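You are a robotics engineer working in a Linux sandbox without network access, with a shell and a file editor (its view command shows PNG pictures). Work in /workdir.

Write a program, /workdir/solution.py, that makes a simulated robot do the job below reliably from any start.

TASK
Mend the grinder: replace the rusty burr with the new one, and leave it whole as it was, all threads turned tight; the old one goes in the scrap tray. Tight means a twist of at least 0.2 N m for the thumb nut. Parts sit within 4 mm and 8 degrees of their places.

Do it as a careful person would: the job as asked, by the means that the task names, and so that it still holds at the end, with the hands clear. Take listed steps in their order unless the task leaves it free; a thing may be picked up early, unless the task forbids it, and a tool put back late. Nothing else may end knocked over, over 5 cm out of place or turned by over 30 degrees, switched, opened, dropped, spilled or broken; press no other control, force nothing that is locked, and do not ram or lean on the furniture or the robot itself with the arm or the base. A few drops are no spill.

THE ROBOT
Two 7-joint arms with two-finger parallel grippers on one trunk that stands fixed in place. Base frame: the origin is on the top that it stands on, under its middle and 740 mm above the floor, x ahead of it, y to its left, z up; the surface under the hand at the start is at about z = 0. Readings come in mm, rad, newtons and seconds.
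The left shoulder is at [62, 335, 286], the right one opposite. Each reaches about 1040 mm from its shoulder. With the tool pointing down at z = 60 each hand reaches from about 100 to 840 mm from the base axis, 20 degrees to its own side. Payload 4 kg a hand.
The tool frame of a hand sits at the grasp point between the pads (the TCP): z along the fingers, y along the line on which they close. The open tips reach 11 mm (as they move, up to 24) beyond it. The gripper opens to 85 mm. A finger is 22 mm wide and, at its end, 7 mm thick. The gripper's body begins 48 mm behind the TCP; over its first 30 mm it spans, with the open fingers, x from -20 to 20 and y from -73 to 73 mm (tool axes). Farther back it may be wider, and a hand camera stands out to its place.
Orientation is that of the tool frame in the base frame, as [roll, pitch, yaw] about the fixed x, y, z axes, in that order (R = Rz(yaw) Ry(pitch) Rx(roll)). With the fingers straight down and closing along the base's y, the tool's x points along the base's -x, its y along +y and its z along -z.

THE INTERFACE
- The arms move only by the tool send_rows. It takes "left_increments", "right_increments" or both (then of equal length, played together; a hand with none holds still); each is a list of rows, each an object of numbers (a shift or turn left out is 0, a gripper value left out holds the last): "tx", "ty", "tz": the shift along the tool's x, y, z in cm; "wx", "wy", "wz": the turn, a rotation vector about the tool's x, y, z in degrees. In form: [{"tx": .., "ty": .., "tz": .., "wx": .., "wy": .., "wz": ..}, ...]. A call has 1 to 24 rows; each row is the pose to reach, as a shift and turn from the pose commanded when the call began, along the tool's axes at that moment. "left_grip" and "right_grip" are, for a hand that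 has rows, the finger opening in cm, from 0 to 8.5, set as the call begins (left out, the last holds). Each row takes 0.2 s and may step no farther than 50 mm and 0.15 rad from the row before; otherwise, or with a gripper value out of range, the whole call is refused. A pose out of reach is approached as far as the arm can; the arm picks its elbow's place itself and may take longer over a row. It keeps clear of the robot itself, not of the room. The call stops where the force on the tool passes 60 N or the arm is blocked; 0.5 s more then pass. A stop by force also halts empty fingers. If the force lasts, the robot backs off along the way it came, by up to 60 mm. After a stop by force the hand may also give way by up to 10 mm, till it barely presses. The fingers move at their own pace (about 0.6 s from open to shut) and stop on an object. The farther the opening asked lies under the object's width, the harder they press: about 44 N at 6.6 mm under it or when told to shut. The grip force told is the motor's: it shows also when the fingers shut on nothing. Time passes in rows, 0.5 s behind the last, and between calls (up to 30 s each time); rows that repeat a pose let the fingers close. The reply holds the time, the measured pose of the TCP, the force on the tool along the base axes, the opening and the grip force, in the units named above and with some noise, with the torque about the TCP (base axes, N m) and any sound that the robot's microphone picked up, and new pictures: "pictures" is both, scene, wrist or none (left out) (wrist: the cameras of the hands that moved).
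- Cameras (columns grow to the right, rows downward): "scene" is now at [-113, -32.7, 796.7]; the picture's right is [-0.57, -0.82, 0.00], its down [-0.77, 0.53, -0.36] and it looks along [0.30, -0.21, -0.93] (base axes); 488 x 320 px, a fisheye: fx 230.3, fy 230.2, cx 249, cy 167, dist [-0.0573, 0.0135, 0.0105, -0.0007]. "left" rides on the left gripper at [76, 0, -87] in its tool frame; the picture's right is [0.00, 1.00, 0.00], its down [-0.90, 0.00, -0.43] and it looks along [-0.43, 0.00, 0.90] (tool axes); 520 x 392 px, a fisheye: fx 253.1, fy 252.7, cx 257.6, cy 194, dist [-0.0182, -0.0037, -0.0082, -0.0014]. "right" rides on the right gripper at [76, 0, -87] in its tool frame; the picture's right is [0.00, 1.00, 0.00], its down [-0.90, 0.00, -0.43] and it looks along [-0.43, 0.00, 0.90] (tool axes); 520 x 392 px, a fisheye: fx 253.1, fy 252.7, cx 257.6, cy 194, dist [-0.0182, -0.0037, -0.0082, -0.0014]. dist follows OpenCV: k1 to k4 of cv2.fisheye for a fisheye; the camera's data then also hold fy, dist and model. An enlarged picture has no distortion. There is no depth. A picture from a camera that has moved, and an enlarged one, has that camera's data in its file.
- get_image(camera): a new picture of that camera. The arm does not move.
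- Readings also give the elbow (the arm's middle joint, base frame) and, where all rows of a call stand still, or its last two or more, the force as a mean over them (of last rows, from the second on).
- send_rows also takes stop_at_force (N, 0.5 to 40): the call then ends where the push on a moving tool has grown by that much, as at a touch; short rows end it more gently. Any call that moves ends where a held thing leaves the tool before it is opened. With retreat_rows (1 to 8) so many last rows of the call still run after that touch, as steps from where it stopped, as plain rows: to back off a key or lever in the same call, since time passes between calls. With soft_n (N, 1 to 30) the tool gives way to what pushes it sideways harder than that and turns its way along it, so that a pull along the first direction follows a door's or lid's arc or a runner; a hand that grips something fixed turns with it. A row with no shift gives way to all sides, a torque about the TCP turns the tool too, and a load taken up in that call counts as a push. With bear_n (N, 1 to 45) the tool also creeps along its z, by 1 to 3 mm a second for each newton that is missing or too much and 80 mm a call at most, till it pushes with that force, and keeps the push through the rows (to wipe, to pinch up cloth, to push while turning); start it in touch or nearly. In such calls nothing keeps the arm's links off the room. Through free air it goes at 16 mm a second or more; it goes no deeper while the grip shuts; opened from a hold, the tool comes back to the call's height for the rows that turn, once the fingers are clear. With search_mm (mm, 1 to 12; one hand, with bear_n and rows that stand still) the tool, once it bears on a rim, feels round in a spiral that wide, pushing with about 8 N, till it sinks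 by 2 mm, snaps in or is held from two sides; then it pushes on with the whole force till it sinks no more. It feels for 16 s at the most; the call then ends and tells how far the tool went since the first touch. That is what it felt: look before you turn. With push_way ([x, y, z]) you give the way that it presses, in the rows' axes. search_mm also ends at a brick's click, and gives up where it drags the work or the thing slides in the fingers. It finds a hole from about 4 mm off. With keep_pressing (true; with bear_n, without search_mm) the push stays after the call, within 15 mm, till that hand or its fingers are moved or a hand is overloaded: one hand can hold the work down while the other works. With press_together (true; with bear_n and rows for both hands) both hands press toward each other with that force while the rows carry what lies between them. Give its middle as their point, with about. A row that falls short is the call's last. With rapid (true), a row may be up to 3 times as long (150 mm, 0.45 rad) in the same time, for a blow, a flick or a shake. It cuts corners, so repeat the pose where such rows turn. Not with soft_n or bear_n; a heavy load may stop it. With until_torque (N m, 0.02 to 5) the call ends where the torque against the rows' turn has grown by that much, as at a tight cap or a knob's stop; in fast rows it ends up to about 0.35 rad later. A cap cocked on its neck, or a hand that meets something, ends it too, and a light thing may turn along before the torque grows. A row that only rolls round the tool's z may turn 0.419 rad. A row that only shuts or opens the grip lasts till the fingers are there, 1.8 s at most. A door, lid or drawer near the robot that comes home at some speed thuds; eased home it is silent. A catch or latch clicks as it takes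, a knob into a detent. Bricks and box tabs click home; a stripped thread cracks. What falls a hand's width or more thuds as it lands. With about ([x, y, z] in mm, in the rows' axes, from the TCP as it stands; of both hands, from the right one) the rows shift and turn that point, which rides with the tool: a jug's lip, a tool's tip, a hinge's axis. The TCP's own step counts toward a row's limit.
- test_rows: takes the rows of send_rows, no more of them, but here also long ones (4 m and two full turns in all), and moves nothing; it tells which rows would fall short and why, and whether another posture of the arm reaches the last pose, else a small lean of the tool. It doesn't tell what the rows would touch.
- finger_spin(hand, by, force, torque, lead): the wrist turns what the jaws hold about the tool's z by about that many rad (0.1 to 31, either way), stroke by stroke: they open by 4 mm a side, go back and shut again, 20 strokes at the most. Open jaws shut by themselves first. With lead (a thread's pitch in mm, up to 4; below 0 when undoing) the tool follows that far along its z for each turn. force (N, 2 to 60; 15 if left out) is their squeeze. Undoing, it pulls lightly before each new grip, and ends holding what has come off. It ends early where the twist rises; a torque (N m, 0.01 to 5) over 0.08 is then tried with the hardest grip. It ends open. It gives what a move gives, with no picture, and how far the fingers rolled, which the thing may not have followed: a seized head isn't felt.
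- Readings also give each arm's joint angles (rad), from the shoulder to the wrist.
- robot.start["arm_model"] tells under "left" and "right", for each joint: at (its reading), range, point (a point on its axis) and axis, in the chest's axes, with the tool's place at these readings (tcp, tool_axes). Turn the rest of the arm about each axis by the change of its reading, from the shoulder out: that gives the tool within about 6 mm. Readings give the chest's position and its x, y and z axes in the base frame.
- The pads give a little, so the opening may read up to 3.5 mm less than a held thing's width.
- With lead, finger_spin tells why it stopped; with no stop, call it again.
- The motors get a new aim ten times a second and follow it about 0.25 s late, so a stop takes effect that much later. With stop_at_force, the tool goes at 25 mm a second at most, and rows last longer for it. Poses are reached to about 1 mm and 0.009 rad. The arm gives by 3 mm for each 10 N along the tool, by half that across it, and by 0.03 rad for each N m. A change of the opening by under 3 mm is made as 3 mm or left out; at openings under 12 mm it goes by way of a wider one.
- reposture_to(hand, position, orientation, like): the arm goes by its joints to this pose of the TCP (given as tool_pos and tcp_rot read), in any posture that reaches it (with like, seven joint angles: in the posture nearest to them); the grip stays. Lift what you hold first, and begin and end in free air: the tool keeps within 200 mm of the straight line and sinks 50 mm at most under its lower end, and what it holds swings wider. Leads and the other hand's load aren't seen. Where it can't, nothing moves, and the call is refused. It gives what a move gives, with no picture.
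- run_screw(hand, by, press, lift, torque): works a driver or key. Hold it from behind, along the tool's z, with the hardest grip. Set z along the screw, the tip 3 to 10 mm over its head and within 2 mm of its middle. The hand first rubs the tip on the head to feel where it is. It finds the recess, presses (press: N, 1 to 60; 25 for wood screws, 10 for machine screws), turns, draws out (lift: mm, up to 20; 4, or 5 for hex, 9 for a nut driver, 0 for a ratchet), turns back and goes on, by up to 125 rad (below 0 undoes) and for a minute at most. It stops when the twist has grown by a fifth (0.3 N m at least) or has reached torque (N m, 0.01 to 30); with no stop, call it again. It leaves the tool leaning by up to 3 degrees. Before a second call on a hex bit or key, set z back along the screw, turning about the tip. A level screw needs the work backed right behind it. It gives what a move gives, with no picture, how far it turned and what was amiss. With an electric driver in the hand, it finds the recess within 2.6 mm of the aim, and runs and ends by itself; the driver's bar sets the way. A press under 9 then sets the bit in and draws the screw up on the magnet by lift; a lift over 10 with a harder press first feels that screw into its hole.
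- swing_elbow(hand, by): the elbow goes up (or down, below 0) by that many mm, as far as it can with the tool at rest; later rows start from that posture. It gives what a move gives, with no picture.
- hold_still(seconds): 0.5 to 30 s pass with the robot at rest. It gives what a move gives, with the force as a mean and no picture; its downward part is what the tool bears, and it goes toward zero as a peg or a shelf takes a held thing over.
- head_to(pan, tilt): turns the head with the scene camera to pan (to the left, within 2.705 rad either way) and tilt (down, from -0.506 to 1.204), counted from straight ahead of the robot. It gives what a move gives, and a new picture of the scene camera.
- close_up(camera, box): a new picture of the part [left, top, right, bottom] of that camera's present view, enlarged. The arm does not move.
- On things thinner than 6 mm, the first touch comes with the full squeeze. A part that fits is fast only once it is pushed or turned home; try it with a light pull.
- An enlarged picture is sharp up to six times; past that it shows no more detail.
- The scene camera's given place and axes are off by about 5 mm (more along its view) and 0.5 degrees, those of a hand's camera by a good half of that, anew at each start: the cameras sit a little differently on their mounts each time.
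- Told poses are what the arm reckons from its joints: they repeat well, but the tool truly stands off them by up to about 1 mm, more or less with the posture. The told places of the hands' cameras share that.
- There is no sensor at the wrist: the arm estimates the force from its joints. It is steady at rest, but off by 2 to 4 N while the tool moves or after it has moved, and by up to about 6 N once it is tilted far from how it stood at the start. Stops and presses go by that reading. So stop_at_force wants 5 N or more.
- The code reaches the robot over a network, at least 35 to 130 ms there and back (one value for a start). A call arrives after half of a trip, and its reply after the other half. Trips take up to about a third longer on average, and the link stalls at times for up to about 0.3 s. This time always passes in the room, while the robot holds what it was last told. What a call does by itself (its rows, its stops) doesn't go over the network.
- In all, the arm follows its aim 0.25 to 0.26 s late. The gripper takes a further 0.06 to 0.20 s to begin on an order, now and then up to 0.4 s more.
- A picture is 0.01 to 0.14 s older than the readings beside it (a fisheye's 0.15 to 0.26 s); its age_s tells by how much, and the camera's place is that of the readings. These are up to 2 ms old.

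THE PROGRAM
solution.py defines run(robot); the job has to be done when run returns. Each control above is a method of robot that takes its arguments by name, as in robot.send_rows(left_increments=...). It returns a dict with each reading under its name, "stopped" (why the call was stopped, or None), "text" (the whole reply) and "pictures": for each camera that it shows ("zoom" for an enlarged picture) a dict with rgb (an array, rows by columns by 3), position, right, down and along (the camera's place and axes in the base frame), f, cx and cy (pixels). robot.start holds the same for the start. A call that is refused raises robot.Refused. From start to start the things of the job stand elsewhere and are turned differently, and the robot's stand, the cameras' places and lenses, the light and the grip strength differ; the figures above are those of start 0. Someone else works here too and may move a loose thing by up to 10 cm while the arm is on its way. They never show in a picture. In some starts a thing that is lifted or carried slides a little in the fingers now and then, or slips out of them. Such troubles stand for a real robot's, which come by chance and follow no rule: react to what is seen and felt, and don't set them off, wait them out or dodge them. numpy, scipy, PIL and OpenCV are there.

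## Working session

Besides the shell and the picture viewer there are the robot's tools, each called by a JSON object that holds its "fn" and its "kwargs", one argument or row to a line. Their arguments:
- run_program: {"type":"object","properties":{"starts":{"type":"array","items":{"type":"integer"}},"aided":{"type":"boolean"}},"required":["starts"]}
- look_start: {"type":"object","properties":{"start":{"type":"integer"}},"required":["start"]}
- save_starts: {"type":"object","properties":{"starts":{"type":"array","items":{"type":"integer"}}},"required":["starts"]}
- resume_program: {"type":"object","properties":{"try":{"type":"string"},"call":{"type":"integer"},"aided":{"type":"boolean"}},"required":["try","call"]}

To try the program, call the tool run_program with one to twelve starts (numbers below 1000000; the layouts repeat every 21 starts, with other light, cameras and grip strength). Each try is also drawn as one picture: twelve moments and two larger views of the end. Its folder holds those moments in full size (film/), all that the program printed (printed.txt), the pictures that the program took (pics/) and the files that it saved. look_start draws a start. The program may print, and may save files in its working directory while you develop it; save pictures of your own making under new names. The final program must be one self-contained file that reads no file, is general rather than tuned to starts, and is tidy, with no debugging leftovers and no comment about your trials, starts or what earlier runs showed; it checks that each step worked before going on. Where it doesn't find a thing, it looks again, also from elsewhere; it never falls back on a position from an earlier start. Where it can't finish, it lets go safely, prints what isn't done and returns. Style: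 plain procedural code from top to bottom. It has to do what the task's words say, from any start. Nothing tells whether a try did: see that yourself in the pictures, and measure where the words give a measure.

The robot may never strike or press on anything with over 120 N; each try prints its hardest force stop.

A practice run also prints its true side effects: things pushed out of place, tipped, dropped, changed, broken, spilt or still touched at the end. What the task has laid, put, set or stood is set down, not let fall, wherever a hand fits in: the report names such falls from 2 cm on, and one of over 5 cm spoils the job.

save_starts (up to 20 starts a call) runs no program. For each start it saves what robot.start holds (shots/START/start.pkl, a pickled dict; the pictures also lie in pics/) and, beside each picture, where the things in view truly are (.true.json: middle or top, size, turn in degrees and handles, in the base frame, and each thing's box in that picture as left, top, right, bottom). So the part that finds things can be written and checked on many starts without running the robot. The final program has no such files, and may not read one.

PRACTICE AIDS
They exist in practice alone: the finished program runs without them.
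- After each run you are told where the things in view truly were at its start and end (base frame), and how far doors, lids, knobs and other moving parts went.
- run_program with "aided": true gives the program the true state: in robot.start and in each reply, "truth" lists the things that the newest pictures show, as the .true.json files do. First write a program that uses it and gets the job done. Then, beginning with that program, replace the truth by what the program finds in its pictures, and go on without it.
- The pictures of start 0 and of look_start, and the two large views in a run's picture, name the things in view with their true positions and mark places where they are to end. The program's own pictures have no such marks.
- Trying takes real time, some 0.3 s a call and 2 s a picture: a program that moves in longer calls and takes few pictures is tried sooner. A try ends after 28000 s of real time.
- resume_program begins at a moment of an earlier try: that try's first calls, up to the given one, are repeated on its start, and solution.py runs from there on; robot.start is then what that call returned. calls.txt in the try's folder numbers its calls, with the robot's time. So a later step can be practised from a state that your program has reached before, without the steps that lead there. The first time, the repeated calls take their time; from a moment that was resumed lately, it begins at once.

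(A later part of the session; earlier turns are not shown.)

```bash
cd /workdir && cat src/a_geometry.py src/b_shapes.py
```

```text
"""Replace the rusty burr of a hand coffee grinder with the new one.

Things are found by fitting the edges of simple solid models to camera pictures.
Poses are 4 x 4 matrices in the base frame; lengths are in mm and angles in degrees.
"""
from types import SimpleNamespace

import cv2
import numpy as np
from numpy.linalg import inv, norm
from scipy.spatial import ConvexHull
from scipy.spatial.transform import Rotation

S = SimpleNamespace()  # what is known of the robot and the table


# ---------------------------------------------------------------- poses

def shift(x=0.0, y=0.0, z=0.0):
    T = np.eye(4)
    T[:3, 3] = x, y, z
    return T


def turn(axis, degrees):
    T = np.eye(4)
    c, s = np.cos(np.radians(degrees)), np.sin(np.radians(degrees))
    i, j = {"x": (1, 2), "y": (2, 0), "z": (0, 1)}[axis]
    T[i, i], T[i, j], T[j, i], T[j, j] = c, -s, s, c
    return T


def nudge(step):
    """The motion given by a shift and a rotation vector in radians."""
    T = shift(*step[:3])
    T[:3, :3] = Rotation.from_rotvec(step[3:]).as_matrix()
    return T


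def apply(T, points):
    return np.asarray(points, float) @ T[:3, :3].T + T[:3, 3]


def unit(vectors):
    return vectors / np.maximum(norm(vectors, axis=-1, keepdims=True), 1e-9)


def wrap(degrees):
    return (degrees + 180) % 360 - 180


def heading(T):
    """The turn about the vertical, for things and for hands alike."""
    return np.degrees(np.arctan2(-T[0, 1], T[1, 1]))


def tilt(T):
    return np.degrees(np.arccos(np.clip(T[2, 2], -1, 1)))


def gap(A, B):
    """The distance and the angle between two poses."""
    cosine = (np.trace(A[:3, :3].T @ B[:3, :3]) - 1) / 2
    return norm(A[:3, 3] - B[:3, 3]), np.degrees(np.arccos(np.clip(cosine, -1, 1)))


def blend(A, B, share):
    between = Rotation.from_matrix(A[:3, :3].T @ B[:3, :3]).as_rotvec()
    return shift(*(B[:3, 3] - A[:3, 3]) * share) @ A @ nudge(np.r_[0, 0, 0, between * share])


def grid(*axes):
    return np.stack(np.meshgrid(*axes, indexing="ij"), -1).reshape(-1, len(axes))


def thinned(items, count):
    return items[np.linspace(0, len(items) - 1, min(count, len(items))).astype(int)]


# ---------------------------------------------------------------- models of the things
# A solid is a convex stack of level polygons; a loop is one polygon on a face.

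def lathe(profile, corners=32, x=0.0):
    angles = np.arange(corners) * 2 * np.pi / corners
    return np.array([[(x + r * np.cos(a), r * np.sin(a), z) for a in angles] for r, z in profile])


def prism(half, low, high):
    corners = list(half) + [(x, -y) for x, y in half[::-1]]
    return np.array([[(x, y, z) for x, y in corners] for z in (low, high)], float)


def block(x, y, low, high, cut=0.0):
    return prism([(x, y - cut), (x - cut, y), (cut - x, y), (-x, y - cut)] if cut else [(x, y), (-x, y)], low, high)


def circle(radius, z, x=0.0, facing=1):
    return lathe([(radius, z)], 48 if radius > 20 else 24, x)[0], facing


def walls(outer, thickness):
    """The hollow of a solid, as one slab for each of its sides."""
    inner = outer - thickness * unit(outer * [1, 1, 0])
    count = outer.shape[1]
    return [np.stack([outer[:, i], outer[:, (i + 1) % count], inner[:, (i + 1) % count], inner[:, i]], 1)
            for i in range(count)]


def faces(solid):
    """The bounding planes of a solid, and its edges as (start, end, normal, normal)."""
    count = solid.shape[1]
    onward = np.roll(solid, -1, 1)
    sides = unit(np.cross(onward[1:] - solid[:-1], solid[1:] - onward[:-1]))
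    normals = np.concatenate([np.tile([0, 0, -1], (1, count, 1)), sides, np.tile([0, 0, 1], (1, count, 1))])
    level = np.concatenate([solid, onward, normals[:-1], normals[1:]], 2)
    rising = np.concatenate([solid[:-1], solid[1:], sides, np.roll(sides, 1, 1)], 2)
    planes = np.dstack([sides, -(sides * solid[:-1]).sum(2)]).reshape(-1, 4)
    caps = [(0, 0, -1, solid[0, 0, 2]), (0, 0, 1, -solid[-1, 0, 2])]
    return np.vstack([planes, caps]), np.vstack([level.reshape(-1, 12), rising.reshape(-1, 12)])


def skin(solid, spacing):
    """Points spread evenly over a solid, each followed by its normal."""
    hull = ConvexHull(solid.reshape(-1, 3))
    a, b, c = hull.points[hull.simplices].transpose(1, 0, 2)
    areas = np.cumsum(norm(np.cross(b - a, c - a), axis=1)) / 2
    facet = np.searchsorted(areas, np.arange(0, areas[-1], spacing ** 2))
    u, v = np.random.default_rng(0).random((2, len(facet), 1))
    points = a[facet] + np.sqrt(u) * (b[facet] - a[facet] + v * (c[facet] - b[facet]))
    return np.hstack([points, hull.equations[facet, :3]])


def shape(spacing, drawn, plain=(), loops=()):
    """A model from (solid, colour) pairs whose edges are drawn or plain, and from loops."""
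    solids = list(drawn) + list(plain)
    edges = [faces(solid)[1] for solid, _ in drawn]
    edges += [np.hstack([loop, np.roll(loop, -1, 0), np.tile([0, 0, facing], (len(loop), 2))]) for loop, facing in loops]
    edges = np.vstack(edges)
    counts = np.ceil(norm(edges[:, 3:6] - edges[:, :3], axis=1) / spacing).astype(int)
    along = np.concatenate([(np.arange(count) + 0.5) / count for count in counts])[:, None]
    start, end, first, second = np.split(np.repeat(edges, counts, 0), 4, 1)
    bend = (first * second).sum(1)
    skins = [skin(solid, 2 * spacing) for solid, _ in solids]
    corners = np.vstack([solid.reshape(-1, 3) for solid, _ in solids])
    middle = (corners.min(0) + corners.max(0)) / 2
    return SimpleNamespace(
        points=start + (end - start) * along, tangents=unit(end - start), normals=np.stack([first, second]),
        sharp=(bend < 0.8) | (bend == 1), planes=[faces(solid)[0] for solid, _ in solids], skin=np.vstack(skins),
        colours=np.repeat([COLOURS.index(colour) for _, colour in solids], [len(points) for points in skins]),
        corners=corners, middle=middle, radius=norm(corners - middle, axis=1).max())


def burr_shape(colour):
    cone, hub = lathe([(19.5, 0), (19.5, 5.6), (11, 21.2)], 24), lathe([(11, 21.2), (11, 48)])
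    return shape(1.2, [(cone, colour), (hub, colour)], loops=[circle(5.6, 48), circle(5.6, 0, facing=-1)])


def body_shape():
    box = [block(65, 65, 0, 8), block(55, 55, 8, 78), block(63, 63, 78, 83.4)]
    posts = [lathe([(5.5, 84), (7.9, 143)], 24, x) for x in (-56, 56)]
    pins = [lathe([(3.5, 143), (3.5, 150), (2.25, 152)], 16, x) for x in (-56, 56)]
    shaft = [lathe([(5, 94), (5, 152)], 24), block(3.5, 3.5, 152, 160.7), lathe([(3.1, 160.7), (3.1, 174), (2.1, 176)], 16)]
    hopper = walls(lathe([(30, 94), (53, 123.7)], 16), 3) + [lathe([(30, 84), (30, 93.9)], 16)]
    drawn = [(solid, "brown") for solid in box] + [(solid, "dark") for solid in posts] + [(solid, "steel") for solid in pins + shaft]
    return shape(2.0, drawn, [(solid, "dark") for solid in hopper], [circle(53, 124), circle(26, 94)])


def tray_shape():
    rim = block(65, 50, 4, 25, 5)
    return shape(3.0, [], [(solid, "grey") for solid in walls(rim, 3) + [block(65, 50, 0, 4, 5)]],
                 [(rim[1], 1), (block(62, 47, 4, 25, 4)[1], 1)])


def leaflet_shape():
    board = np.array([block(210, 3, z, z)[0] + [0, y, 0] for y, z in ((-90, 0), (45, 265))])
    stand = np.array([block(200, half, z, z)[0] + [0, y, 0] for half, y, z in ((88, 8, 0), (3, 45, 255))])
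    return shape(6.0, [(board, "odd")], [(stand, "odd")])


COLOURS = ["dark", "grey", "steel", "brown", "red", "brass", "odd", "wood"]  # odd is anything but bare table; wood tells nothing
SHAPES = {
    "body": body_shape(),
    "old burr": burr_shape("brown"),
    "new burr": burr_shape("steel"),
    "bar": shape(1.5, [(block(66, 11, 0, 10, 5), "dark")],
                 loops=[circle(r, z, x, facing) for r, x in ((4.25, -56), (5.75, 0), (4.25, 56)) for z, facing in ((0, -1), (10, 1))]),
    "crank": shape(1.5, [(prism([(90, 6.9), (8, 10.95), (-6, 10.95), (-10.9, 6)], 0, 8.95), "red"),
                         (lathe([(5, 9), (11.8, 26), (12, 34), (6, 41)], 24, 83), "wood")],
                   loops=[(block(4.2, 4.2, z, z)[0], facing) for z, facing in ((0, -1), (9, 1))]),
    "nut": shape(1.0, [(lathe([(13, 0), (13, 15)], 12), "brass"), (lathe([(11, 15), (9, 20), (4, 22.3), (0.1, 23)], 24), "brass")],
                 loops=[circle(3, 0, facing=-1)]),
    "tray": tray_shape(),
    "leaflet": leaflet_shape(),
}
```

```bash
cd /workdir && cat src/c_vision.py
```

```text
# ---------------------------------------------------------------- seeing

def camera_pose(picture):
    T = shift(*picture["position"])
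    T[:3, :3] = Rotation.from_matrix(np.column_stack([picture[axis] for axis in ("right", "down", "along")])).as_matrix()
    return T


def tints(rgb):
    """Redness and yellowness of each pixel, whatever its brightness."""
    logs = np.log(rgb + np.float32(6))
    return logs[..., :2] - logs[..., 1:]


def table_tint(picture):
    tint = tints(cv2.blur(picture["rgb"], (3, 3)).astype(np.float32)).reshape(-1, 2)
    return np.median(tint[(tint > (0.08, 0.15)).all(1) & (tint < (0.36, 0.65)).all(1)], 0)


def make_view(picture, camera):
    view = SimpleNamespace(eye=camera_pose(picture) @ S.mount[camera], camera=camera, focal=picture["f"],
                           centre=np.array([picture["cx"], picture["cy"]]) - 0.5, size=np.array(picture["rgb"].shape[1::-1]),
                           image=cv2.GaussianBlur(picture["rgb"].astype(np.float32), (0, 0), 1.0), fingers=[])
    if camera in HANDS:
        view.fingers = [(tool(camera), [faces(block(*size[:2], -size[2], size[2]) + centre)[0]
                                        for centre, size in hand_boxes(opening(camera))[:5]])]
    red, yellow = (tints(view.image) - S.table_tint[camera]).transpose(2, 0, 1)
    light = view.image[..., 1]
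    grey = (red < -0.07) & (yellow < -0.14)
    view.colours = np.array([
        grey & (light < 150),
        grey & (light > 50),
        (red < 0.15) & (yellow < 0.1) & (red + yellow < -0.1),
        (red > 0.13) & (red < 0.75) & (yellow > -0.25) & (yellow < 0.4),
        (red > 0.25) & (yellow < red / 2 - 0.3),
        (yellow > 0.3) & (red < yellow),
        (abs(red) > 0.12) | (abs(yellow) > 0.17) | (light < 0.75 * cv2.medianBlur(light.astype(np.uint8), 51)),
    ], np.float32)
    return view


def project(view, points):
    local = apply(inv(view.eye), points)
    return local[..., :2] / np.maximum(local[..., 2:], 1) * view.focal + view.centre


def pixel_size(view, point):
    return apply(inv(view.eye), point)[2] / view.focal


def middle(name, T=None):
    return apply(S.pose[name] if T is None else T, SHAPES[name].middle)


def members(name, T):
    """A thing at the pose T, together with the parts that sit on it."""
    riders = S.seated if name == "body" else {}
    return {name: T, **{part: T @ seat for part, seat in riders.items()}}


def in_sight(points, view, things):
    """Which points lie in the picture, with neither the fingers nor one of the things in front of them."""
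    pixels = project(view, points)
    seen = ((pixels > 3) & (pixels < view.size - 4)).all(1)
    rays = unit(view.eye[:3, 3] - points)
    blockers = list(view.fingers)
    for name, T in things.items():
        if len(points) and norm(np.cross(middle(name, T) - points, rays), axis=1).min() < SHAPES[name].radius:
            blockers.append((T, SHAPES[name].planes))
    for T, solids in blockers:
        local, eye = apply(inv(T), points + 0.3 * rays), apply(inv(T), view.eye[:3, 3])
        for planes in solids:
            index = np.flatnonzero(seen)
            near, far = local[index] @ planes[:, :3].T + planes[:, 3] + 0.03, planes[:, :3] @ eye + planes[:, 3]
            crossing = near / (near - far + 1e-12)
            through = np.where(near > 0, crossing, 0).max(1) < np.where(far > 0, crossing, 1).min(1)
            seen[index[through & ~((near > 0) & (far > 0)).any(1)]] = False
    return seen


def outline(group, view, count):
    """Points on the visible edges, each followed by the edge's direction."""
    found = []
    for name, T in group.items():
        model = SHAPES[name]
        first, second = (model.normals * (apply(inv(T), view.eye[:3, 3]) - model.points)).sum(2) > 0
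        shown = (first != second) | (first & model.sharp)
        found.append(np.hstack([apply(T, model.points[shown]), model.tangents[shown] @ T[:3, :3].T]))
    found = thinned(np.vstack(found), count)
    return found[in_sight(found[:, :3], view, {**S.pose, **group})]


def surface(group, view, count):
    """Points on the visible faces, each followed by its colour."""
    found = []
    for name, T in group.items():
        model = SHAPES[name]
        shown = (model.skin[:, 3:] * unit(apply(inv(T), view.eye[:3, 3]) - model.skin[:, :3])).sum(1) > 0.35
        shown &= model.colours != COLOURS.index("wood")
        found.append(np.column_stack([apply(T, model.skin[shown, :3]), model.colours[shown]]))
    found = thinned(np.vstack(found), count)
    return found[in_sight(found[:, :3], view, {**S.pose, **group})]


def probe(view, edges, reach):
    """Scan the picture across each model edge: the way across, and the offsets and weights of the edges met."""
    points, tangents = edges[:, :3], edges[:, 3:]
    across = unit(np.cross(tangents, points - view.eye[:3, 3]))
    along = unit(np.cross(across, points - view.eye[:3, 3]))
    pixel = pixel_size(view, points.mean(0))
    offsets = np.arange(-int(reach / pixel) - 4, int(reach / pixel) + 5) * pixel
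    lines = points[:, None] + offsets[:, None] * across[:, None]
    scans = [cv2.remap(view.image, project(view, lines + side * pixel * along[:, None]).astype(np.float32), None,
                       cv2.INTER_LINEAR, borderMode=cv2.BORDER_REPLICATE) for side in (-1, 1)]
    scan = (scans[0] + scans[1]) / 2
    slope = norm(scan[:, 2:] - scan[:, :-2], axis=2)
    before, here, after = slope[:, :-2], slope[:, 1:-1], slope[:, 2:]
    peak = (here >= before) & (here > after)
    offsets = offsets[2:-2] + pixel * peak * (after - before) / np.maximum(4 * here - 2 * before - 2 * after, 1e-6)
    contrast = np.maximum(here - 1.5 * norm(scans[1] - scans[0], axis=2)[:, 2:-2], 0) / (norm(scan[:, 2:-2], axis=2) + 50)
    return across, offsets, peak * contrast ** 2 / (contrast ** 2 + 0.04 ** 2), pixel


def fit(name, T, views, slack, reach=4.0, axes=np.eye(4), calibrate=False):
    """Move a model until its edges lie on those of the pictures.

    slack tells how freely it may shift along and turn about the given axes.
    With calibrate, the place of the camera on its hand is corrected too.
    """
    spread = np.r_[slack[:3], np.radians(slack[3:]), np.array([2, 2, 2, 0.005, 0.005, 0.005]) * (1 if calibrate else 1e-4)]
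    total = np.zeros(12)
    for blur in np.geomspace(reach / 2, 0.12, 6):
        frame = shift(*middle(name, T) - axes[:3, 3]) @ axes
        scans = []
        for view in views:
            edges = outline(members(name, T), view, 700)
            if len(edges) > 10:
                across, offsets, weights, pixel = probe(view, edges, 3 * blur + 0.3)
                levers = [np.hstack([across @ F[:3, :3], np.cross(edges[:, :3] - F[:3, 3], across) @ F[:3, :3]]) for F in (frame, view.eye)]
                scans.append((np.hstack([levers[0], -levers[1]]), offsets, weights, max(blur, 0.7 * pixel)))
        step = np.zeros(12)
        for _ in range(8):
            matrix, vector = np.diag(spread ** -2), -total / spread ** 2
            for levers, offsets, weights, width in scans:
                pulls = weights * np.exp(-0.5 * ((offsets - (levers @ step)[:, None]) / width) ** 2)
                support = pulls.sum(1) + 1e-9
                trust = support / (support + 0.3) / (2 * width) ** 2
                matrix += levers.T @ (levers * trust[:, None])
                vector += levers.T @ (trust * (pulls * offsets).sum(1) / support)
            step = np.linalg.solve(matrix, vector)
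        total += step
        T = frame @ nudge(step[:6]) @ inv(frame) @ T
        if calibrate:
            S.mount[views[0].camera] = S.mount[views[0].camera] @ nudge(step[6:])
            for view in views:
                view.eye = view.eye @ nudge(step[6:])
    return T


def agreement(name, T, views):
    """The shares of a model's edges and of its faces that the pictures bear out."""
    met, coloured = [], []
    group = members(name, T)
    for view in views:
        edges, patches = outline(group, view, 700), surface(group, view, 400)
        if len(edges) > 30 and len(patches) > 10:
            _, offsets, weights, pixel = probe(view, edges, 1.5)
            met.extend((weights * np.exp(-0.5 * (offsets / max(0.45, 1.2 * pixel)) ** 2)).max(1))
            u, v = np.round(project(view, patches[:, :3])).astype(int).T
            coloured.extend(view.colours[patches[:, 3].astype(int), v, u])
    return (np.mean(met), np.mean(coloured)) if met else (0.0, 0.0)


def quality(name, T, views):
    edges, colour = agreement(name, T, views)
    return edges * min(1.0, colour / (0.25 if name == "new burr" else 0.35))


def edge_maps(view, pixels):
    """For eight directions, how strong an edge runs that way within so many pixels."""
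    image = cv2.GaussianBlur(view.image, (0, 0), max(0.3, pixels / 5))
    scale = max(1.0, pixels / 4) / (norm(image, axis=2) + 50)
    dx, dy = cv2.Sobel(image, -1, 1, 0) / 4, cv2.Sobel(image, -1, 0, 1) / 4
    disc = cv2.getStructuringElement(cv2.MORPH_ELLIPSE, (2 * int(pixels) + 1,) * 2)
    maps = []
    for angle in np.arange(8) * np.pi / 8:
        c, s = np.float32([np.cos(angle), np.sin(angle)])
        contrast = np.maximum(norm(dy * c - dx * s, axis=2) - 2 * norm(dx * c + dy * s, axis=2), 0) * scale
        maps.append(cv2.GaussianBlur(cv2.dilate(contrast ** 2 / (contrast ** 2 + 0.05 ** 2), disc), (0, 0), max(0.5, pixels / 2)))
    return np.array(maps)


def best_guesses(name, poses, offsets, views, tolerance, count):
    """Try each pose at each offset against the pictures, and give the best of them; each pose may have its own offsets."""
    offsets = np.broadcast_to(offsets, (len(poses), *np.shape(offsets)[-2:]))
    scores = np.zeros(offsets.shape[:2])
    for view in views:
        maps = edge_maps(view, max(1.0, tolerance / pixel_size(view, middle(name, poses[0]))))
        framed = np.pad(np.concatenate([maps, 0.4 * view.colours]), ((0, 0), (1, 1), (1, 1)))
        for score, T, shifts in zip(scores, poses, offsets):
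            group = members(name, T)
            edges, patches = outline(group, view, 200), surface(group, view, 80)
            du, dv = (project(view, edges[:, :3] + edges[:, 3:]) - project(view, edges[:, :3])).T
            ways = np.round(np.arctan2(dv, du) * 8 / np.pi) % 8
            for points, layers in ((edges, ways), (patches, 8 + patches[:, 3])):
                local, moves = apply(inv(view.eye), points[:, :3]), shifts @ view.eye[:3, :3]
                x, y, z = np.float32(local.T[:, None]) + np.float32(moves.T[:, :, None])
                u, v = (np.clip(side * (view.focal / z) + float(centre + 1.5), 0, size + 1).astype(int)
                        for side, centre, size in zip((x, y), view.centre, view.size.tolist()))
                score += framed[layers.astype(int), v, u].sum(1) / (len(points) + 10)
    return [shift(*offsets[i, scores[i].argmax()]) @ poses[i] for i in np.argsort(-scores.max(1))[:count]]
```

```bash
cd /workdir && cat src/d_motion.py
```

```text
# ---------------------------------------------------------------- moving

HANDS = ("right", "left")
SHOULDER = {"left": np.array([62, 335]), "right": np.array([62, -335])}
POSTS = np.array([(0, 0), (60, 330), (60, -330)])  # where the robot's trunk and arms stand on the table
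SENSE = {"left": -1, "right": 1}  # of the first and last joints, against a turn about the vertical
TWIST = 155  # how far the hand may be turned from the arm's own direction
LEAN = 50  # and how far it may lean
TIP = 23.7  # from the tool's centre point to the finger tips, when they hold a part
SPARE = 13  # how much wider than a part the fingers open
TOUCH = 9  # newtons that count as a touch


def hand_pose(position, yaw, lean=0.0):
    """Fingers down, with the camera on the side that yaw points to; lean raises the camera."""
    return shift(*position) @ turn("z", yaw) @ turn("x", 180) @ turn("y", lean)


def hand_yaw(T):
    return wrap(heading(T) + 180)


def hand_lean(T):
    return 180 - tilt(T)


def tool(hand):
    T = shift(*S.now[hand + "_tool_pos"])
    T[:3, :3] = Rotation.from_euler("xyz", S.now[hand + "_tcp_rot"]).as_matrix()
    return T


def opening(hand):
    return S.now[hand + "_gripper_width"]


def hand_boxes(width):
    """Pads, fingers, palm, camera and wrist, as centres and half sizes in the tool's frame."""
    tip = np.interp(width, [25, 45, 65, 85], [TIP, 21.5, 17.5, 11])
    return np.array([((0, side * (width / 2 + 3.7), tip - 19), (11.2, 3.7, 19)) for side in (1, -1)]
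                    + [((0, side * (width / 2 + 11), tip - 48), (13.5, 10, 32)) for side in (1, -1)]
                    + [((0, 0, -64), (22, 73, 16)), ((62, 0, -95), (38, 35, 25)), ((0, 0, -220), (48, 48, 140))])


def cloud(*ignored):
    """Points all over the known things."""
    return np.vstack([np.zeros((0, 3))] + [apply(T, np.vstack([SHAPES[name].skin[:, :3], SHAPES[name].points[::3]]))
                                           for name, T in S.pose.items() if name not in ignored])


def obstacles(*ignored):
    """The known things, the robot's own parts and the bounds of the table."""
    return np.vstack([cloud(*ignored)] + S.fixtures)


def clearance(T, width, points, load=None):
    """The room left round the hand at T, and round its load, beyond a margin for each piece."""
    boxes, margins = hand_boxes(width), [0.5, 0.5, 2, 2, 8, 10, 15]
    if load is not None:
        boxes, margins = np.vstack([boxes, [[(load.max(0) + load.min(0)) / 2, np.ptp(load, axis=0) / 2]]]), margins + [0]
    local = apply(inv(T), points[norm(points - apply(T, [0, 0, -130]), axis=1) < 300])
    room = [min(norm(np.maximum(abs(local - centre) - size, 0), axis=1).min(initial=100), apply(T, centre)[2] - abs(T[2, :3]) @ size)
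            for centre, size in boxes]
    return min(np.subtract(room, margins))


def rows_to(poses):
    rows = []
    for T in poses:
        step = inv(S.aim) @ T
        values = [*step[:3, 3] / 10, *Rotation.from_matrix(step[:3, :3]).as_rotvec(degrees=True)]
        rows.append(dict(zip(("tx", "ty", "tz", "wx", "wy", "wz"), map(float, values))))
    return {S.hand + "_increments": rows}


def note(reply):
    """Keep the newest readings, and follow the held part or notice that it is gone."""
    S.now, S.in_reach = reply, {}
    if S.held:
        S.pose[S.held] = tool(S.hand) @ S.in_hand
        if opening(S.hand) < S.held_width - 4:
            lose(S.held)


def lose(name):
    S.last_seen[name] = S.pose.pop(name)
    S.seated.pop(name, None)
    if S.held == name:
        S.held = None


def send(poses, **options):
    """Go through the poses; False where the hand was stopped or fell short."""
    for first in range(0, len(poses), 24):
        batch = poses[first:first + 24]
        note(S.robot.send_rows(**rows_to(batch), **options))
        if S.now["stopped"] or gap(batch[-1], tool(S.hand))[0] > 8:
            S.aim = tool(S.hand)
            return False
        S.aim = batch[-1]
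    return True


def paced(corners, stride, swing=7.0):
    """Even steps along a line of poses, without its first."""
    cost = np.cumsum([0] + [max(d / stride, a / swing) + 1e-6 for d, a in map(gap, corners, corners[1:])])
    marks = np.interp(np.linspace(0, cost[-1], int(np.ceil(cost[-1])) + 1)[1:], cost, np.arange(len(corners)))
    starts = np.minimum(marks.astype(int), len(corners) - 2)
    return [blend(corners[i], corners[i + 1], mark - i) for i, mark in zip(starts, marks)]


def move(T, stride=20.0):
    return send(paced([S.aim, T], stride) + [T])


def feel(T, stride=2.0, force=TOUCH):
    """Go slowly toward T, and stop at a touch."""
    return send(paced([S.aim, T], stride), stop_at_force=force)


def grip(width):
    send([S.aim], **{S.hand + "_grip": width / 10})


def raised(T, by):
    return shift(z=by) @ T


def polar(position):
    x, y = position[:2] - SHOULDER[S.hand]
    return np.hypot(x, y), np.degrees(np.arctan2(y, x))


def twist(T):
    return wrap(hand_yaw(T) - polar(T[:3, 3])[1])


def twisted(position, angle, lean=0.0):
    return hand_pose(position, polar(np.asarray(position))[1] + angle, lean)


def within_reach(T):
    """T, drawn in toward the shoulder as far as its height demands."""
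    radius, azimuth = polar(T[:3, 3])
    excess = max(0, radius - np.interp(T[2, 3], [100, 230, 330, 430], [715, 675, 625, 540]))
    return shift(*apply(turn("z", azimuth), [-excess, 0, 0])) @ T


def sweep(T, z):
    """The way to T on a level: round the shoulder, which keeps the wrist in its range, and with the fingers straight down."""
    roll = np.degrees(S.now[S.hand + "_joint angles"][6]) * SENSE[S.hand]
    start = (*polar(S.aim[:3, 3]), roll + wrap(twist(S.aim) - roll))
    end = (*polar(T[:3, 3]), twist(T))
    level = [shift(*SHOULDER[S.hand], z) @ turn("z", azimuth) @ hand_pose((radius, 0, 0), angle)
             for radius, azimuth, angle in np.linspace(start, end, 17)]
    up, down = (raised(P, max(0, min(z, 200) - P[2, 3])) for P in (S.aim, T))
    return [within_reach(P) for P in [up] + level + [down]]


def reachable(T):
    """Whether the arm can come down on T from above, with some lean to spare."""
    if abs(twist(T)) > TWIST or hand_lean(T) > LEAN:
        return False
    key = tuple(np.round(T[:3] / (0.2, 0.2, 0.2, 15)).ravel())
    if key not in S.in_reach:
        way = sweep(T, max(230, T[2, 3]))[2::2] + [T, blend(hand_pose(T[:3, 3], hand_yaw(T)), T, 1.2)]
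        try:
            S.in_reach[key] = "every row is in reach" in S.robot.test_rows(**rows_to(way))["text"]
        except S.robot.Refused:
            S.in_reach[key] = False
    return S.in_reach[key]


def travel(T):
    """Go up, over whatever stands in the way, and down to T."""
    points = obstacles(S.held)
    load = apply(S.in_hand, SHAPES[S.held].corners) if S.held else None
    level = max(S.aim[2, 3], T[2, 3])
    for z in np.arange(level, max(level, 420) + 1, 25):
        way = sweep(T, z)
        if all(clearance(P, opening(S.hand), points, load) > 10 for P in way if P[2, 3] > z - 1):
            break
    return send(paced([S.aim] + way + [T], 30.0) + [T])


def unwind():
    """Raise the elbow if the wrist is bent to its end, and bring it in line with the hand if the first joint has crept round."""
    if abs(S.now[S.hand + "_joint angles"][5]) > 1.95:
        note(S.robot.swing_elbow(hand=S.hand, by=300))
    azimuth, angle = polar(S.aim[:3, 3])[1], np.clip(twist(S.aim), -120, 120)
    posture = np.radians([SENSE[S.hand] * azimuth, 0, 0, 90, 0, 90, SENSE[S.hand] * angle])
    if abs(S.now[S.hand + "_joint angles"][0] - posture[0]) < 1.0:
        return
    T = twisted(apply(shift(*SHOULDER[S.hand]) @ turn("z", azimuth), [320, 0, 400]), angle)
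    travel(T)
    try:
        note(S.robot.reposture_to(hand=S.hand, position=T[:3, 3].tolist(), like=posture.tolist(),
                                  orientation=Rotation.from_matrix(T[:3, :3]).as_euler("xyz").tolist()))
        S.aim = tool(S.hand)
    except S.robot.Refused:
        print("The arm keeps its posture.")


def park():
    """Take the hand out of the head camera's view of the table."""
    travel(hand_pose([*SHOULDER[S.hand] + (280, 0), 420], 0))
```

```bash
cd /workdir && cat src/e_finding.py
```

```text
# ---------------------------------------------------------------- finding things

AREA = np.array([(0, -420), (760, 520)])  # the part of the table that is searched
SHAFT_TIP = 176
SYMMETRY = {"nut": 30, "old burr": 10, "new burr": 10, "bar": 180, "body": 180, "tray": 180, "crank": 360}
TELLTALE = {"nut": "brass", "old burr": "brown", "new burr": "odd", "bar": "dark", "body": "brown", "tray": "grey", "crank": "red"}
GOOD = {"nut": 0.5, "old burr": 0.37, "new burr": 0.37, "bar": 0.5, "body": 0.4, "tray": 0.4, "crank": 0.42, "leaflet": 0.55}
FALLEN = {  # the other ways in which a part may come to rest
    "nut": [turn("y", 90) @ turn("z", 15), turn("y", 153)],
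    "old burr": [turn("y", 101), turn("y", 180)],
    "new burr": [turn("y", 101), turn("y", 180)],
    "bar": [turn("x", 90), turn("y", 15)],
    "crank": [turn("x", 80) @ turn("z", -3), turn("x", -80) @ turn("z", 3), turn("y", 200), turn("y", 15), turn("y", -15)],
}
SIDES = ((-100, -70), (0, 30, -30), (100, 70))  # twists of the hand for views from three sides
ON_TABLE = (10, 10, 0.02, 0.01, 0.01, 10)  # how freely a fit may shift (mm) and turn (degrees)
ON_SHAFT = (0.3, 0.3, 4, 1, 1, 10)
IN_HAND = (6, 0.3, 6, 0.5, 10, 0.5)
LOOSE = (10, 10, 3, 8, 8, 10)
FROM_AFAR = (20, 20, 6, 0.3, 0.3, 10)


def look(camera, point, radius):
    """An enlarged picture of the ball round a point."""
    lens = S.lens[camera]
    eye = tool(camera) @ S.on_hand[camera] if camera in HANDS else camera_pose(lens)
    x, y, z = apply(inv(eye), point)
    off_axis = np.hypot(x, y) + 1e-9
    centre = np.array([x, y]) / off_axis * np.arctan2(off_axis, z) * lens["f"] + (lens["cx"], lens["cy"])
    half = np.clip(np.arcsin(min(radius / norm([x, y, z]), 1)) * lens["f"], 20, 160)
    size = np.array(lens["rgb"].shape[1::-1])
    centre = np.clip(centre, half, size - half)
    box = [int(value) for value in (*centre - half, *centre + half)]
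    return make_view(S.robot.close_up(camera=camera, box=box)["pictures"]["zoom"], camera)


def resting(name, R, place, level=0.0):
    """A thing turned by R, with its middle over a place and its lowest point on a level."""
    x, y, _ = middle(name, R)
    return shift(place[0] - x, place[1] - y, level - underside(name, R)) @ R


def spun(name, T, angle):
    """The pose turned about the vertical through the thing's middle."""
    centre = middle(name, T)
    return shift(*centre) @ turn("z", angle) @ shift(*-centre) @ T


def twin(name, T, like):
    """Of the poses that look the same as T, the one nearest to another."""
    twins = [T @ turn("z", angle) for angle in range(0, 360, SYMMETRY[name])]
    return min(twins, key=lambda P: gap(P, like)[1])


def underside(name, T):
    return apply(T, SHAPES[name].corners)[:, 2].min()


def on_table(places, margin=0.0):
    """Which places lie on the tabletop, this far from its edges and from the robot's posts."""
    flat = np.asarray(places)[..., :2]
    inside = (flat @ S.table[:, :2].T + S.table[:, 2] < -margin).all(-1)
    return inside & (norm(flat[..., None, :] - POSTS, axis=-1) > 60 + margin).all(-1)


def in_tray(point):
    return "tray" in S.pose and (abs(apply(inv(S.pose["tray"]), point)[:2]) < (60, 45)).all()


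def floor_under(name, point):
    return 4.0 if name in FALLEN and in_tray(point) else 0.0


def levelled(name, T):
    """A pose that is nearly upright on the table or in the tray, made exactly so."""
    if tilt(T) > 5 or T[2, 3] > 25:
        return T
    return resting(name, turn("z", heading(T)), middle(name, T), floor_under(name, middle(name, T)))


def on_shaft(name, T):
    return name in FALLEN and "body" in S.pose and tilt(T) < 25 and 85 < T[2, 3] < SHAFT_TIP - 2 \
        and norm(T[:2, 3] - S.pose["body"][:2, 3]) < 3


def slack_of(name, T, camera):
    if on_shaft(name, T):
        return ON_SHAFT
    if tilt(T) > 1 or T[2, 3] > 25:
        return LOOSE
    return ON_TABLE if camera in S.calibrated else FROM_AFAR


def keep(name, T):
    """Take T as the place of a thing; the grinder takes its parts along."""
    S.seated.pop(name, None)
    S.pose.update(members(name, T))
    if on_shaft(name, T):
        S.seated[name] = inv(S.pose["body"]) @ T


def doubt(name, T, views):
    """How much speaks against a loose part at T: being mostly hidden, or sunk into the table or another thing."""
    if name not in S.last_seen or name == S.held or on_shaft(name, T) or views[0].camera not in S.calibrated:
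        return 0.0
    others = {other: P for other, P in S.pose.items() if other != name}
    shown = max(in_sight(apply(T, thinned(SHAPES[name].skin[:, :3], 100)), view, others).mean() for view in views)
    local = apply(inv(T), cloud(name, "leaflet"))
    depths = [-(local @ planes[:, :3].T + planes[:, 3]).max(1).min() for planes in SHAPES[name].planes]
    return max(0, 0.6 - shown) + max(0, max(*depths, -underside(name, T)) - 2.5) / 10


def best_fit(name, guesses, views, reach, slack=None, axes=np.eye(4)):
    """The best of the fits from several guesses, and its mark."""
    fits = [fit(name, T, views, slack or slack_of(name, T, views[0].camera), reach, axes) for T in guesses]
    marks = [quality(name, T, views) - doubt(name, T, views) for T in fits]
    return fits[int(np.argmax(marks))], max(marks)


def resting_guesses(name, views, place):
    """Likely poses round a place, for each way that the thing may rest there."""
    step, guesses = 1.5 + SHAPES[name].radius / 25, []
    span = np.arange(-11, 12) * step
    for R in [np.eye(4)] + (FALLEN[name] if name in S.last_seen else []):
        angles = range(0, 360 if name == "body" or tilt(R) else SYMMETRY[name], 10)
        poses = [resting(name, turn("z", angle) @ R, place, floor_under(name, place)) for angle in angles]
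        guesses += best_guesses(name, poses, grid(span, span, [0]), views, 0.7 * step, 2 if tilt(R) else 4)
    return guesses


def see(name):
    """Measure a thing from where the hand stands, near its supposed place; False if it isn't there."""
    T, camera = S.pose[name], S.hand
    if name in S.seated:
        T = shift(*S.pose["body"][:2, 3], T[2, 3]) @ turn("z", heading(T))
        views = [look(camera, middle(name), SHAPES[name].radius + 15)]
        offsets = grid([0], [0], np.arange(-10, 25, 2))
    else:
        T = levelled(name, T)
        views = [look(camera, middle(name), SHAPES[name].radius + 35)]
        offsets = grid(np.arange(-33, 34, 3), np.arange(-33, 34, 3), [0])
    if name == "body":
        views.append(look(camera, apply(T, [0, 0, 130]), 65))
    span = min(20, SYMMETRY[name] // 2) if tilt(T) < 20 else 30
    poses = [spun(name, T, angle) for angle in np.arange(-span, span + 1, 5)]
    guesses = best_guesses(name, poses, offsets, views[:1], 2.0, 2)
    if tilt(T) > 5 and underside(name, T) < 10:
        guesses += resting_guesses(name, views, middle(name))
    found, mark = best_fit(name, [S.pose[name] if name in S.seated else T] + guesses, views, 3.0)
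    if mark > GOOD[name]:
        keep(name, twin(name, levelled(name, found) if tilt(T) > 5 else found, T))
    return mark > GOOD[name]


def see_held():
    """Measure how the part sits in the fingers; False if it can't be made out."""
    name, hand = S.held, tool(S.hand)
    views = [look(S.hand, middle(name), SHAPES[name].radius + 14)]
    pads = hand @ shift(z=TIP - 5)
    poses = [pads @ turn("y", angle) @ inv(pads) @ S.pose[name] for angle in range(-40, 41, 8)]
    offsets = grid(np.arange(-12, 13, 2), [0], np.arange(-8, 15, 2)) @ hand[:3, :3].T
    guesses = best_guesses(name, poses, offsets, views, 1.3, 3)
    slack = IN_HAND[:5] + (10,) if name == "nut" else IN_HAND
    found, mark = best_fit(name, [S.pose[name]] + guesses, views, 2.5, slack, hand)
    if mark > GOOD[name]:
        S.pose[name], S.in_hand = found, inv(hand) @ found
    return mark > GOOD[name]


def go_to_view(point, height, twists):
    """Bring the hand's camera over a point, at the first of the twists that is free and in reach."""
    unwind()
    points, outward = obstacles(S.held), unit(np.subtract(point[:2], SHOULDER[S.hand]))
    for aside, extra, lean in ((0, 0, 0), (0, 80, 0), (-70, 0, 0), (0, 0, -30), (110, 80, 0), (-170, 0, 30)):
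        for angle in twists:
            T = twisted([*point[:2] + aside * outward, point[2] + height + extra], angle, lean)
            if clearance(T, 85, points) > 10 and reachable(T):
                return travel(T)
    return False


def see_from_above(name):
    top = apply(S.pose[name], SHAPES[name].corners)[:, 2].max()
    twists = sorted(range(-120, 121, 40), key=lambda angle: abs(angle - twist(S.aim)))
    return go_to_view([*middle(name)[:2], top], 100, twists) and see(name)


def blobs(name, view, count):
    """Places on the table where the picture shows a patch of the thing's size and colour."""
    model, colour, step = SHAPES[name], COLOURS.index(TELLTALE[name]), 4
    likeness = view.colours[colour].copy()
    known = [apply(T, SHAPES[other].corners) for other, T in S.pose.items() if other not in members(name, np.eye(4))
             and (other != "tray" or TELLTALE[name] in ("odd", "dark"))]
    for T, _ in view.fingers:
        known += [apply(T, centre + grid(*np.outer(size, (-1, 1)))) for centre, size in hand_boxes(opening(view.camera))[:5]]
    for corners in known:
        hull = cv2.convexHull(np.clip(project(view, corners), -2000, 2000).astype(np.int32))
        cv2.fillConvexPoly(likeness, hull, 0)
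        cv2.polylines(likeness, [hull], True, 0, 7)
    xs, ys = (np.arange(low, high, step) for low, high in AREA.T)
    places = grid(xs, ys, [min(model.middle[2], 45)]).reshape(len(xs), len(ys), 3)
    from_above = cv2.remap(likeness, project(view, places).astype(np.float32), None, cv2.INTER_LINEAR)
    width = np.sort(np.ptp(model.corners, axis=0))[1] / step
    response = cv2.GaussianBlur(from_above, (0, 0), width / 3) - 1.4 * cv2.GaussianBlur(from_above, (0, 0), 0.7 * width)
    response[~on_table(places)] = 0
    found = []
    while len(found) < count and response.max() > 0.04:
        found.append(places[np.unravel_index(response.argmax(), response.shape)])
        response[norm(places - found[-1], axis=2) < model.radius + 10] = 0
    return found


def spot_in(name, camera, wide):
    """Look closer at each likely patch of a wide picture, and give the poses that fit, the best first."""
    radius, found = SHAPES[name].radius, []
    places = blobs(name, wide, 4)
    if name in S.last_seen and "tray" in S.pose:
        places += [apply(S.pose["tray"], (x, 0, 10)) for x in (-25, 25)]
    for place in places:
        views = [look(camera, place, 1.4 * radius + 20)]
        T, mark = best_fit(name, resting_guesses(name, views, place), views, 3 + radius / 12)
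        if mark > 0.7 * GOOD[name] and on_table(middle(name, T)):
            found.append((levelled(name, T), mark))
            if mark > GOOD[name] + 0.15:
                break
    return [T for T, _ in sorted(found, key=lambda pair: -pair[1])]


def overview():
    park()
    note(S.robot.head_to(pan=0.0, tilt=1.1))
    S.lens["scene"] = S.now["pictures"]["scene"]
    return look("scene", [330, 0, 0], 480)


def find_table(wide):
    """Outline the tabletop; whatever lies beyond it counts as a wall."""
    covered = wide.colours[[COLOURS.index("odd"), COLOURS.index("steel")]].max(0)
    bare = cv2.morphologyEx(1 - covered, cv2.MORPH_OPEN, np.ones((7, 7)))
    _, labels, stats, _ = cv2.connectedComponentsWithStats(bare.astype(np.uint8))
    pixels = np.argwhere(labels == 1 + stats[1:, cv2.CC_STAT_AREA].argmax())[:, ::-1]
    rays = np.column_stack([(pixels - wide.centre) / wide.focal, np.ones(len(pixels))]) @ wide.eye[:3, :3].T
    hull = ConvexHull(wide.eye[:2, 3] - rays[:, :2] * wide.eye[2, 3] / rays[:, 2:])
    S.table = hull.equations
    for a, b in hull.points[hull.simplices]:
        S.fixtures.append(np.array([(*spot, z) for spot in np.linspace(a, b, int(norm(b - a) / 20) + 2) for z in range(0, 500, 25)]))


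def find_leaflet(wide):
    """The leaflet stands with its face to the robot; it only has to be kept clear of."""
    places = grid(*(np.arange(low + 90, high, 130) for low, high in AREA.T))
    poses = [resting("leaflet", turn("z", angle), place) for place in places[places[:, 0] > 200] for angle in range(0, 360, 8)]
    poses = [T for T in poses if unit(T[:2, 3] - wide.eye[:2, 3]) @ T[:2, 1] > 0.2]
    span = np.arange(-65, 66, 10)
    T, mark = best_fit("leaflet", best_guesses("leaflet", poses, grid(span, span, [0]), [wide], 9, 6), [wide], 25)
    if mark > GOOD["leaflet"]:
        keep("leaflet", levelled("leaflet", T))


def wide_views(near):
    """Wide pictures of the table: round a place, from the head, then all over."""
    stops = [(near, (0, 60, -60)), None, (near, (120, 80)), (near, (-120, -80))]
    stops += [(place, (0, 90, -90)) for place in grid((220, 500), (300, 30, -240))]
    for stop in stops:
        if stop is None:
            yield "scene", overview()
        elif go_to_view([*stop[0][:2], 0], 340, stop[1]):
            yield S.hand, look(S.hand, [*stop[0][:2], 0], 400)


def search(name):
    """Find a thing that isn't where it was."""
    before = S.pose.get(name, S.last_seen.get(name))
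    if name in FALLEN and name in S.pose:
        lose(name)
    if not S.held:
        note(S.robot.hold_still(seconds=1.0))
        grip(85)
    near = (350, 0) if before is None else middle(name, before)[:2]
    by_grinder = name in S.last_seen and norm(near - S.pose["body"][:2, 3]) < 150
    if by_grinder and search_shaft(name):
        return
    for count, (camera, wide) in enumerate(wide_views(near)):
        for T in spot_in(name, camera, wide):
            keep(name, T if before is None else twin(name, T, before))
            if see_from_above(name):
                return
            if name in FALLEN:
                del S.pose[name]
        if count == 0 and by_grinder and search_grinder(name):
            return
    raise RuntimeError(f"the {name} could not be found")


def search_shaft(name):
    """Look for a part on the shaft, however high and however turned."""
    locate("body")
    views = [look(S.hand, apply(S.pose["body"], [0, 0, 150]), SHAPES[name].radius + 55)]
    dips = (0, 8, -8, 16, -16) if name in ("bar", "crank") else (0,)
    poses = [S.pose["body"] @ S.seat[name] @ turn("z", angle) @ turn("y", dip) for angle, dip in grid(range(0, SYMMETRY[name], 5), dips)]
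    guesses = best_guesses(name, poses, grid([0], [0], np.arange(0, SHAFT_TIP - 2 - S.seat[name][2, 3], 2)), views, 1.5, 3)
    T, mark = best_fit(name, guesses, views, 3.0)
    if mark > GOOD[name]:
        keep(name, T)
    return mark > GOOD[name]


def any_way(name):
    """Turns that cover all the ways in which a part may lie on something uneven."""
    if name in ("bar", "crank"):
        angles = grid(range(0, SYMMETRY[name], 10), range(-45, 46, 15), range(0, SYMMETRY[name], 45))
    else:
        angles = [(way, dip, 0) for dip in range(0, 181, 18) for way in np.arange(0, 360, 18 / max(np.sin(np.radians(dip)), 0.05))]
    return [turn("z", way) @ turn("y", dip) @ turn("x", roll) for way, dip, roll in angles]


def landings(name, poses, places):
    """For each pose, the offsets that move it by the places and lower it till it touches the grinder."""
    points, corner = cloud(name, *(("bar", "crank") if name == "nut" else ())), S.pose["body"][:2, 3] - 200
    cells = ((points[:, :2] - corner) / 2).astype(int)
    near = ((cells >= 0) & (cells < 200)).all(1)
    relief = np.zeros((200, 200), np.float32)
    np.maximum.at(relief, tuple(cells[near].T), points[near, 2])
    relief = cv2.morphologyEx(relief, cv2.MORPH_CLOSE, np.ones((5, 5)))
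    for T in poses:
        skin = apply(T, thinned(SHAPES[name].skin[:, :3], 120))
        i, j = ((skin[:, :2] + places[:, None] - corner) / 2).astype(int).transpose(2, 0, 1)
        yield np.column_stack([places, (relief[i, j] - skin[:, 2]).max(1) - 1])


def search_grinder(name):
    """Look from three sides for a part that lies on the grinder in whatever way."""
    centre = apply(S.pose["body"], [0, 0, 110])
    views = [look(S.hand, centre, 55 + SHAPES[name].radius) for twists in SIDES if go_to_view(centre, 175, twists)]
    if not views:
        return False
    T, mark = on_grinder(name, centre, views)
    if mark > 0.85 * GOOD[name]:
        keep(name, T)
    return mark > 0.85 * GOOD[name]


def on_grinder(name, centre, views):
    step = 3 + SHAPES[name].radius / 30
    places = grid(*[np.arange(-75, 76, step)] * 2)
    poses = [shift(*centre + (0, 0, 90) - middle(name, R)) @ R for R in any_way(name)]
    offsets = list(landings(name, poses, places[norm(places, axis=1) < 80]))
    guesses = best_guesses(name, poses, offsets, views, 0.7 * step, 12)
    if SYMMETRY[name] < 90:
        poses = [shift(*middle(name, guesses[0]) - middle(name, T)) @ T for T in poses]
        guesses += best_guesses(name, poses, grid(*[np.arange(-7.5, 8, 1.5)] * 3), views, 1.0, 20)
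    return best_fit(name, guesses, views, 4.0, (10, 10, 10, 15, 15, 15))


def locate(name):
    if name not in S.pose or not see_from_above(name):
        search(name)


def calibrate():
    """Find how the camera truly sits on the hand, from views of the grinder from three sides."""
    views = []
    for twists in SIDES:
        if go_to_view(apply(S.pose["body"], [0, 0, SHAFT_TIP]), 80, twists) and see("body"):
            views += [look(S.hand, apply(S.pose["body"], [0, 0, z]), radius) for z, radius in ((90, 125), (150, 50))]
    if len(views) == 6:
        T = resting("body", turn("z", heading(S.pose["body"])), apply(S.pose["body"], [0, 0, 130]))
        T = fit("body", T, views, ON_TABLE, 6.0, calibrate=True)
        T = fit("body", T, views, ON_TABLE, 1.5, calibrate=True)
        if min(quality("body", T, [view]) for view in views[::2]) > GOOD["body"]:
            keep("body", T)
            S.calibrated.add(S.hand)
```

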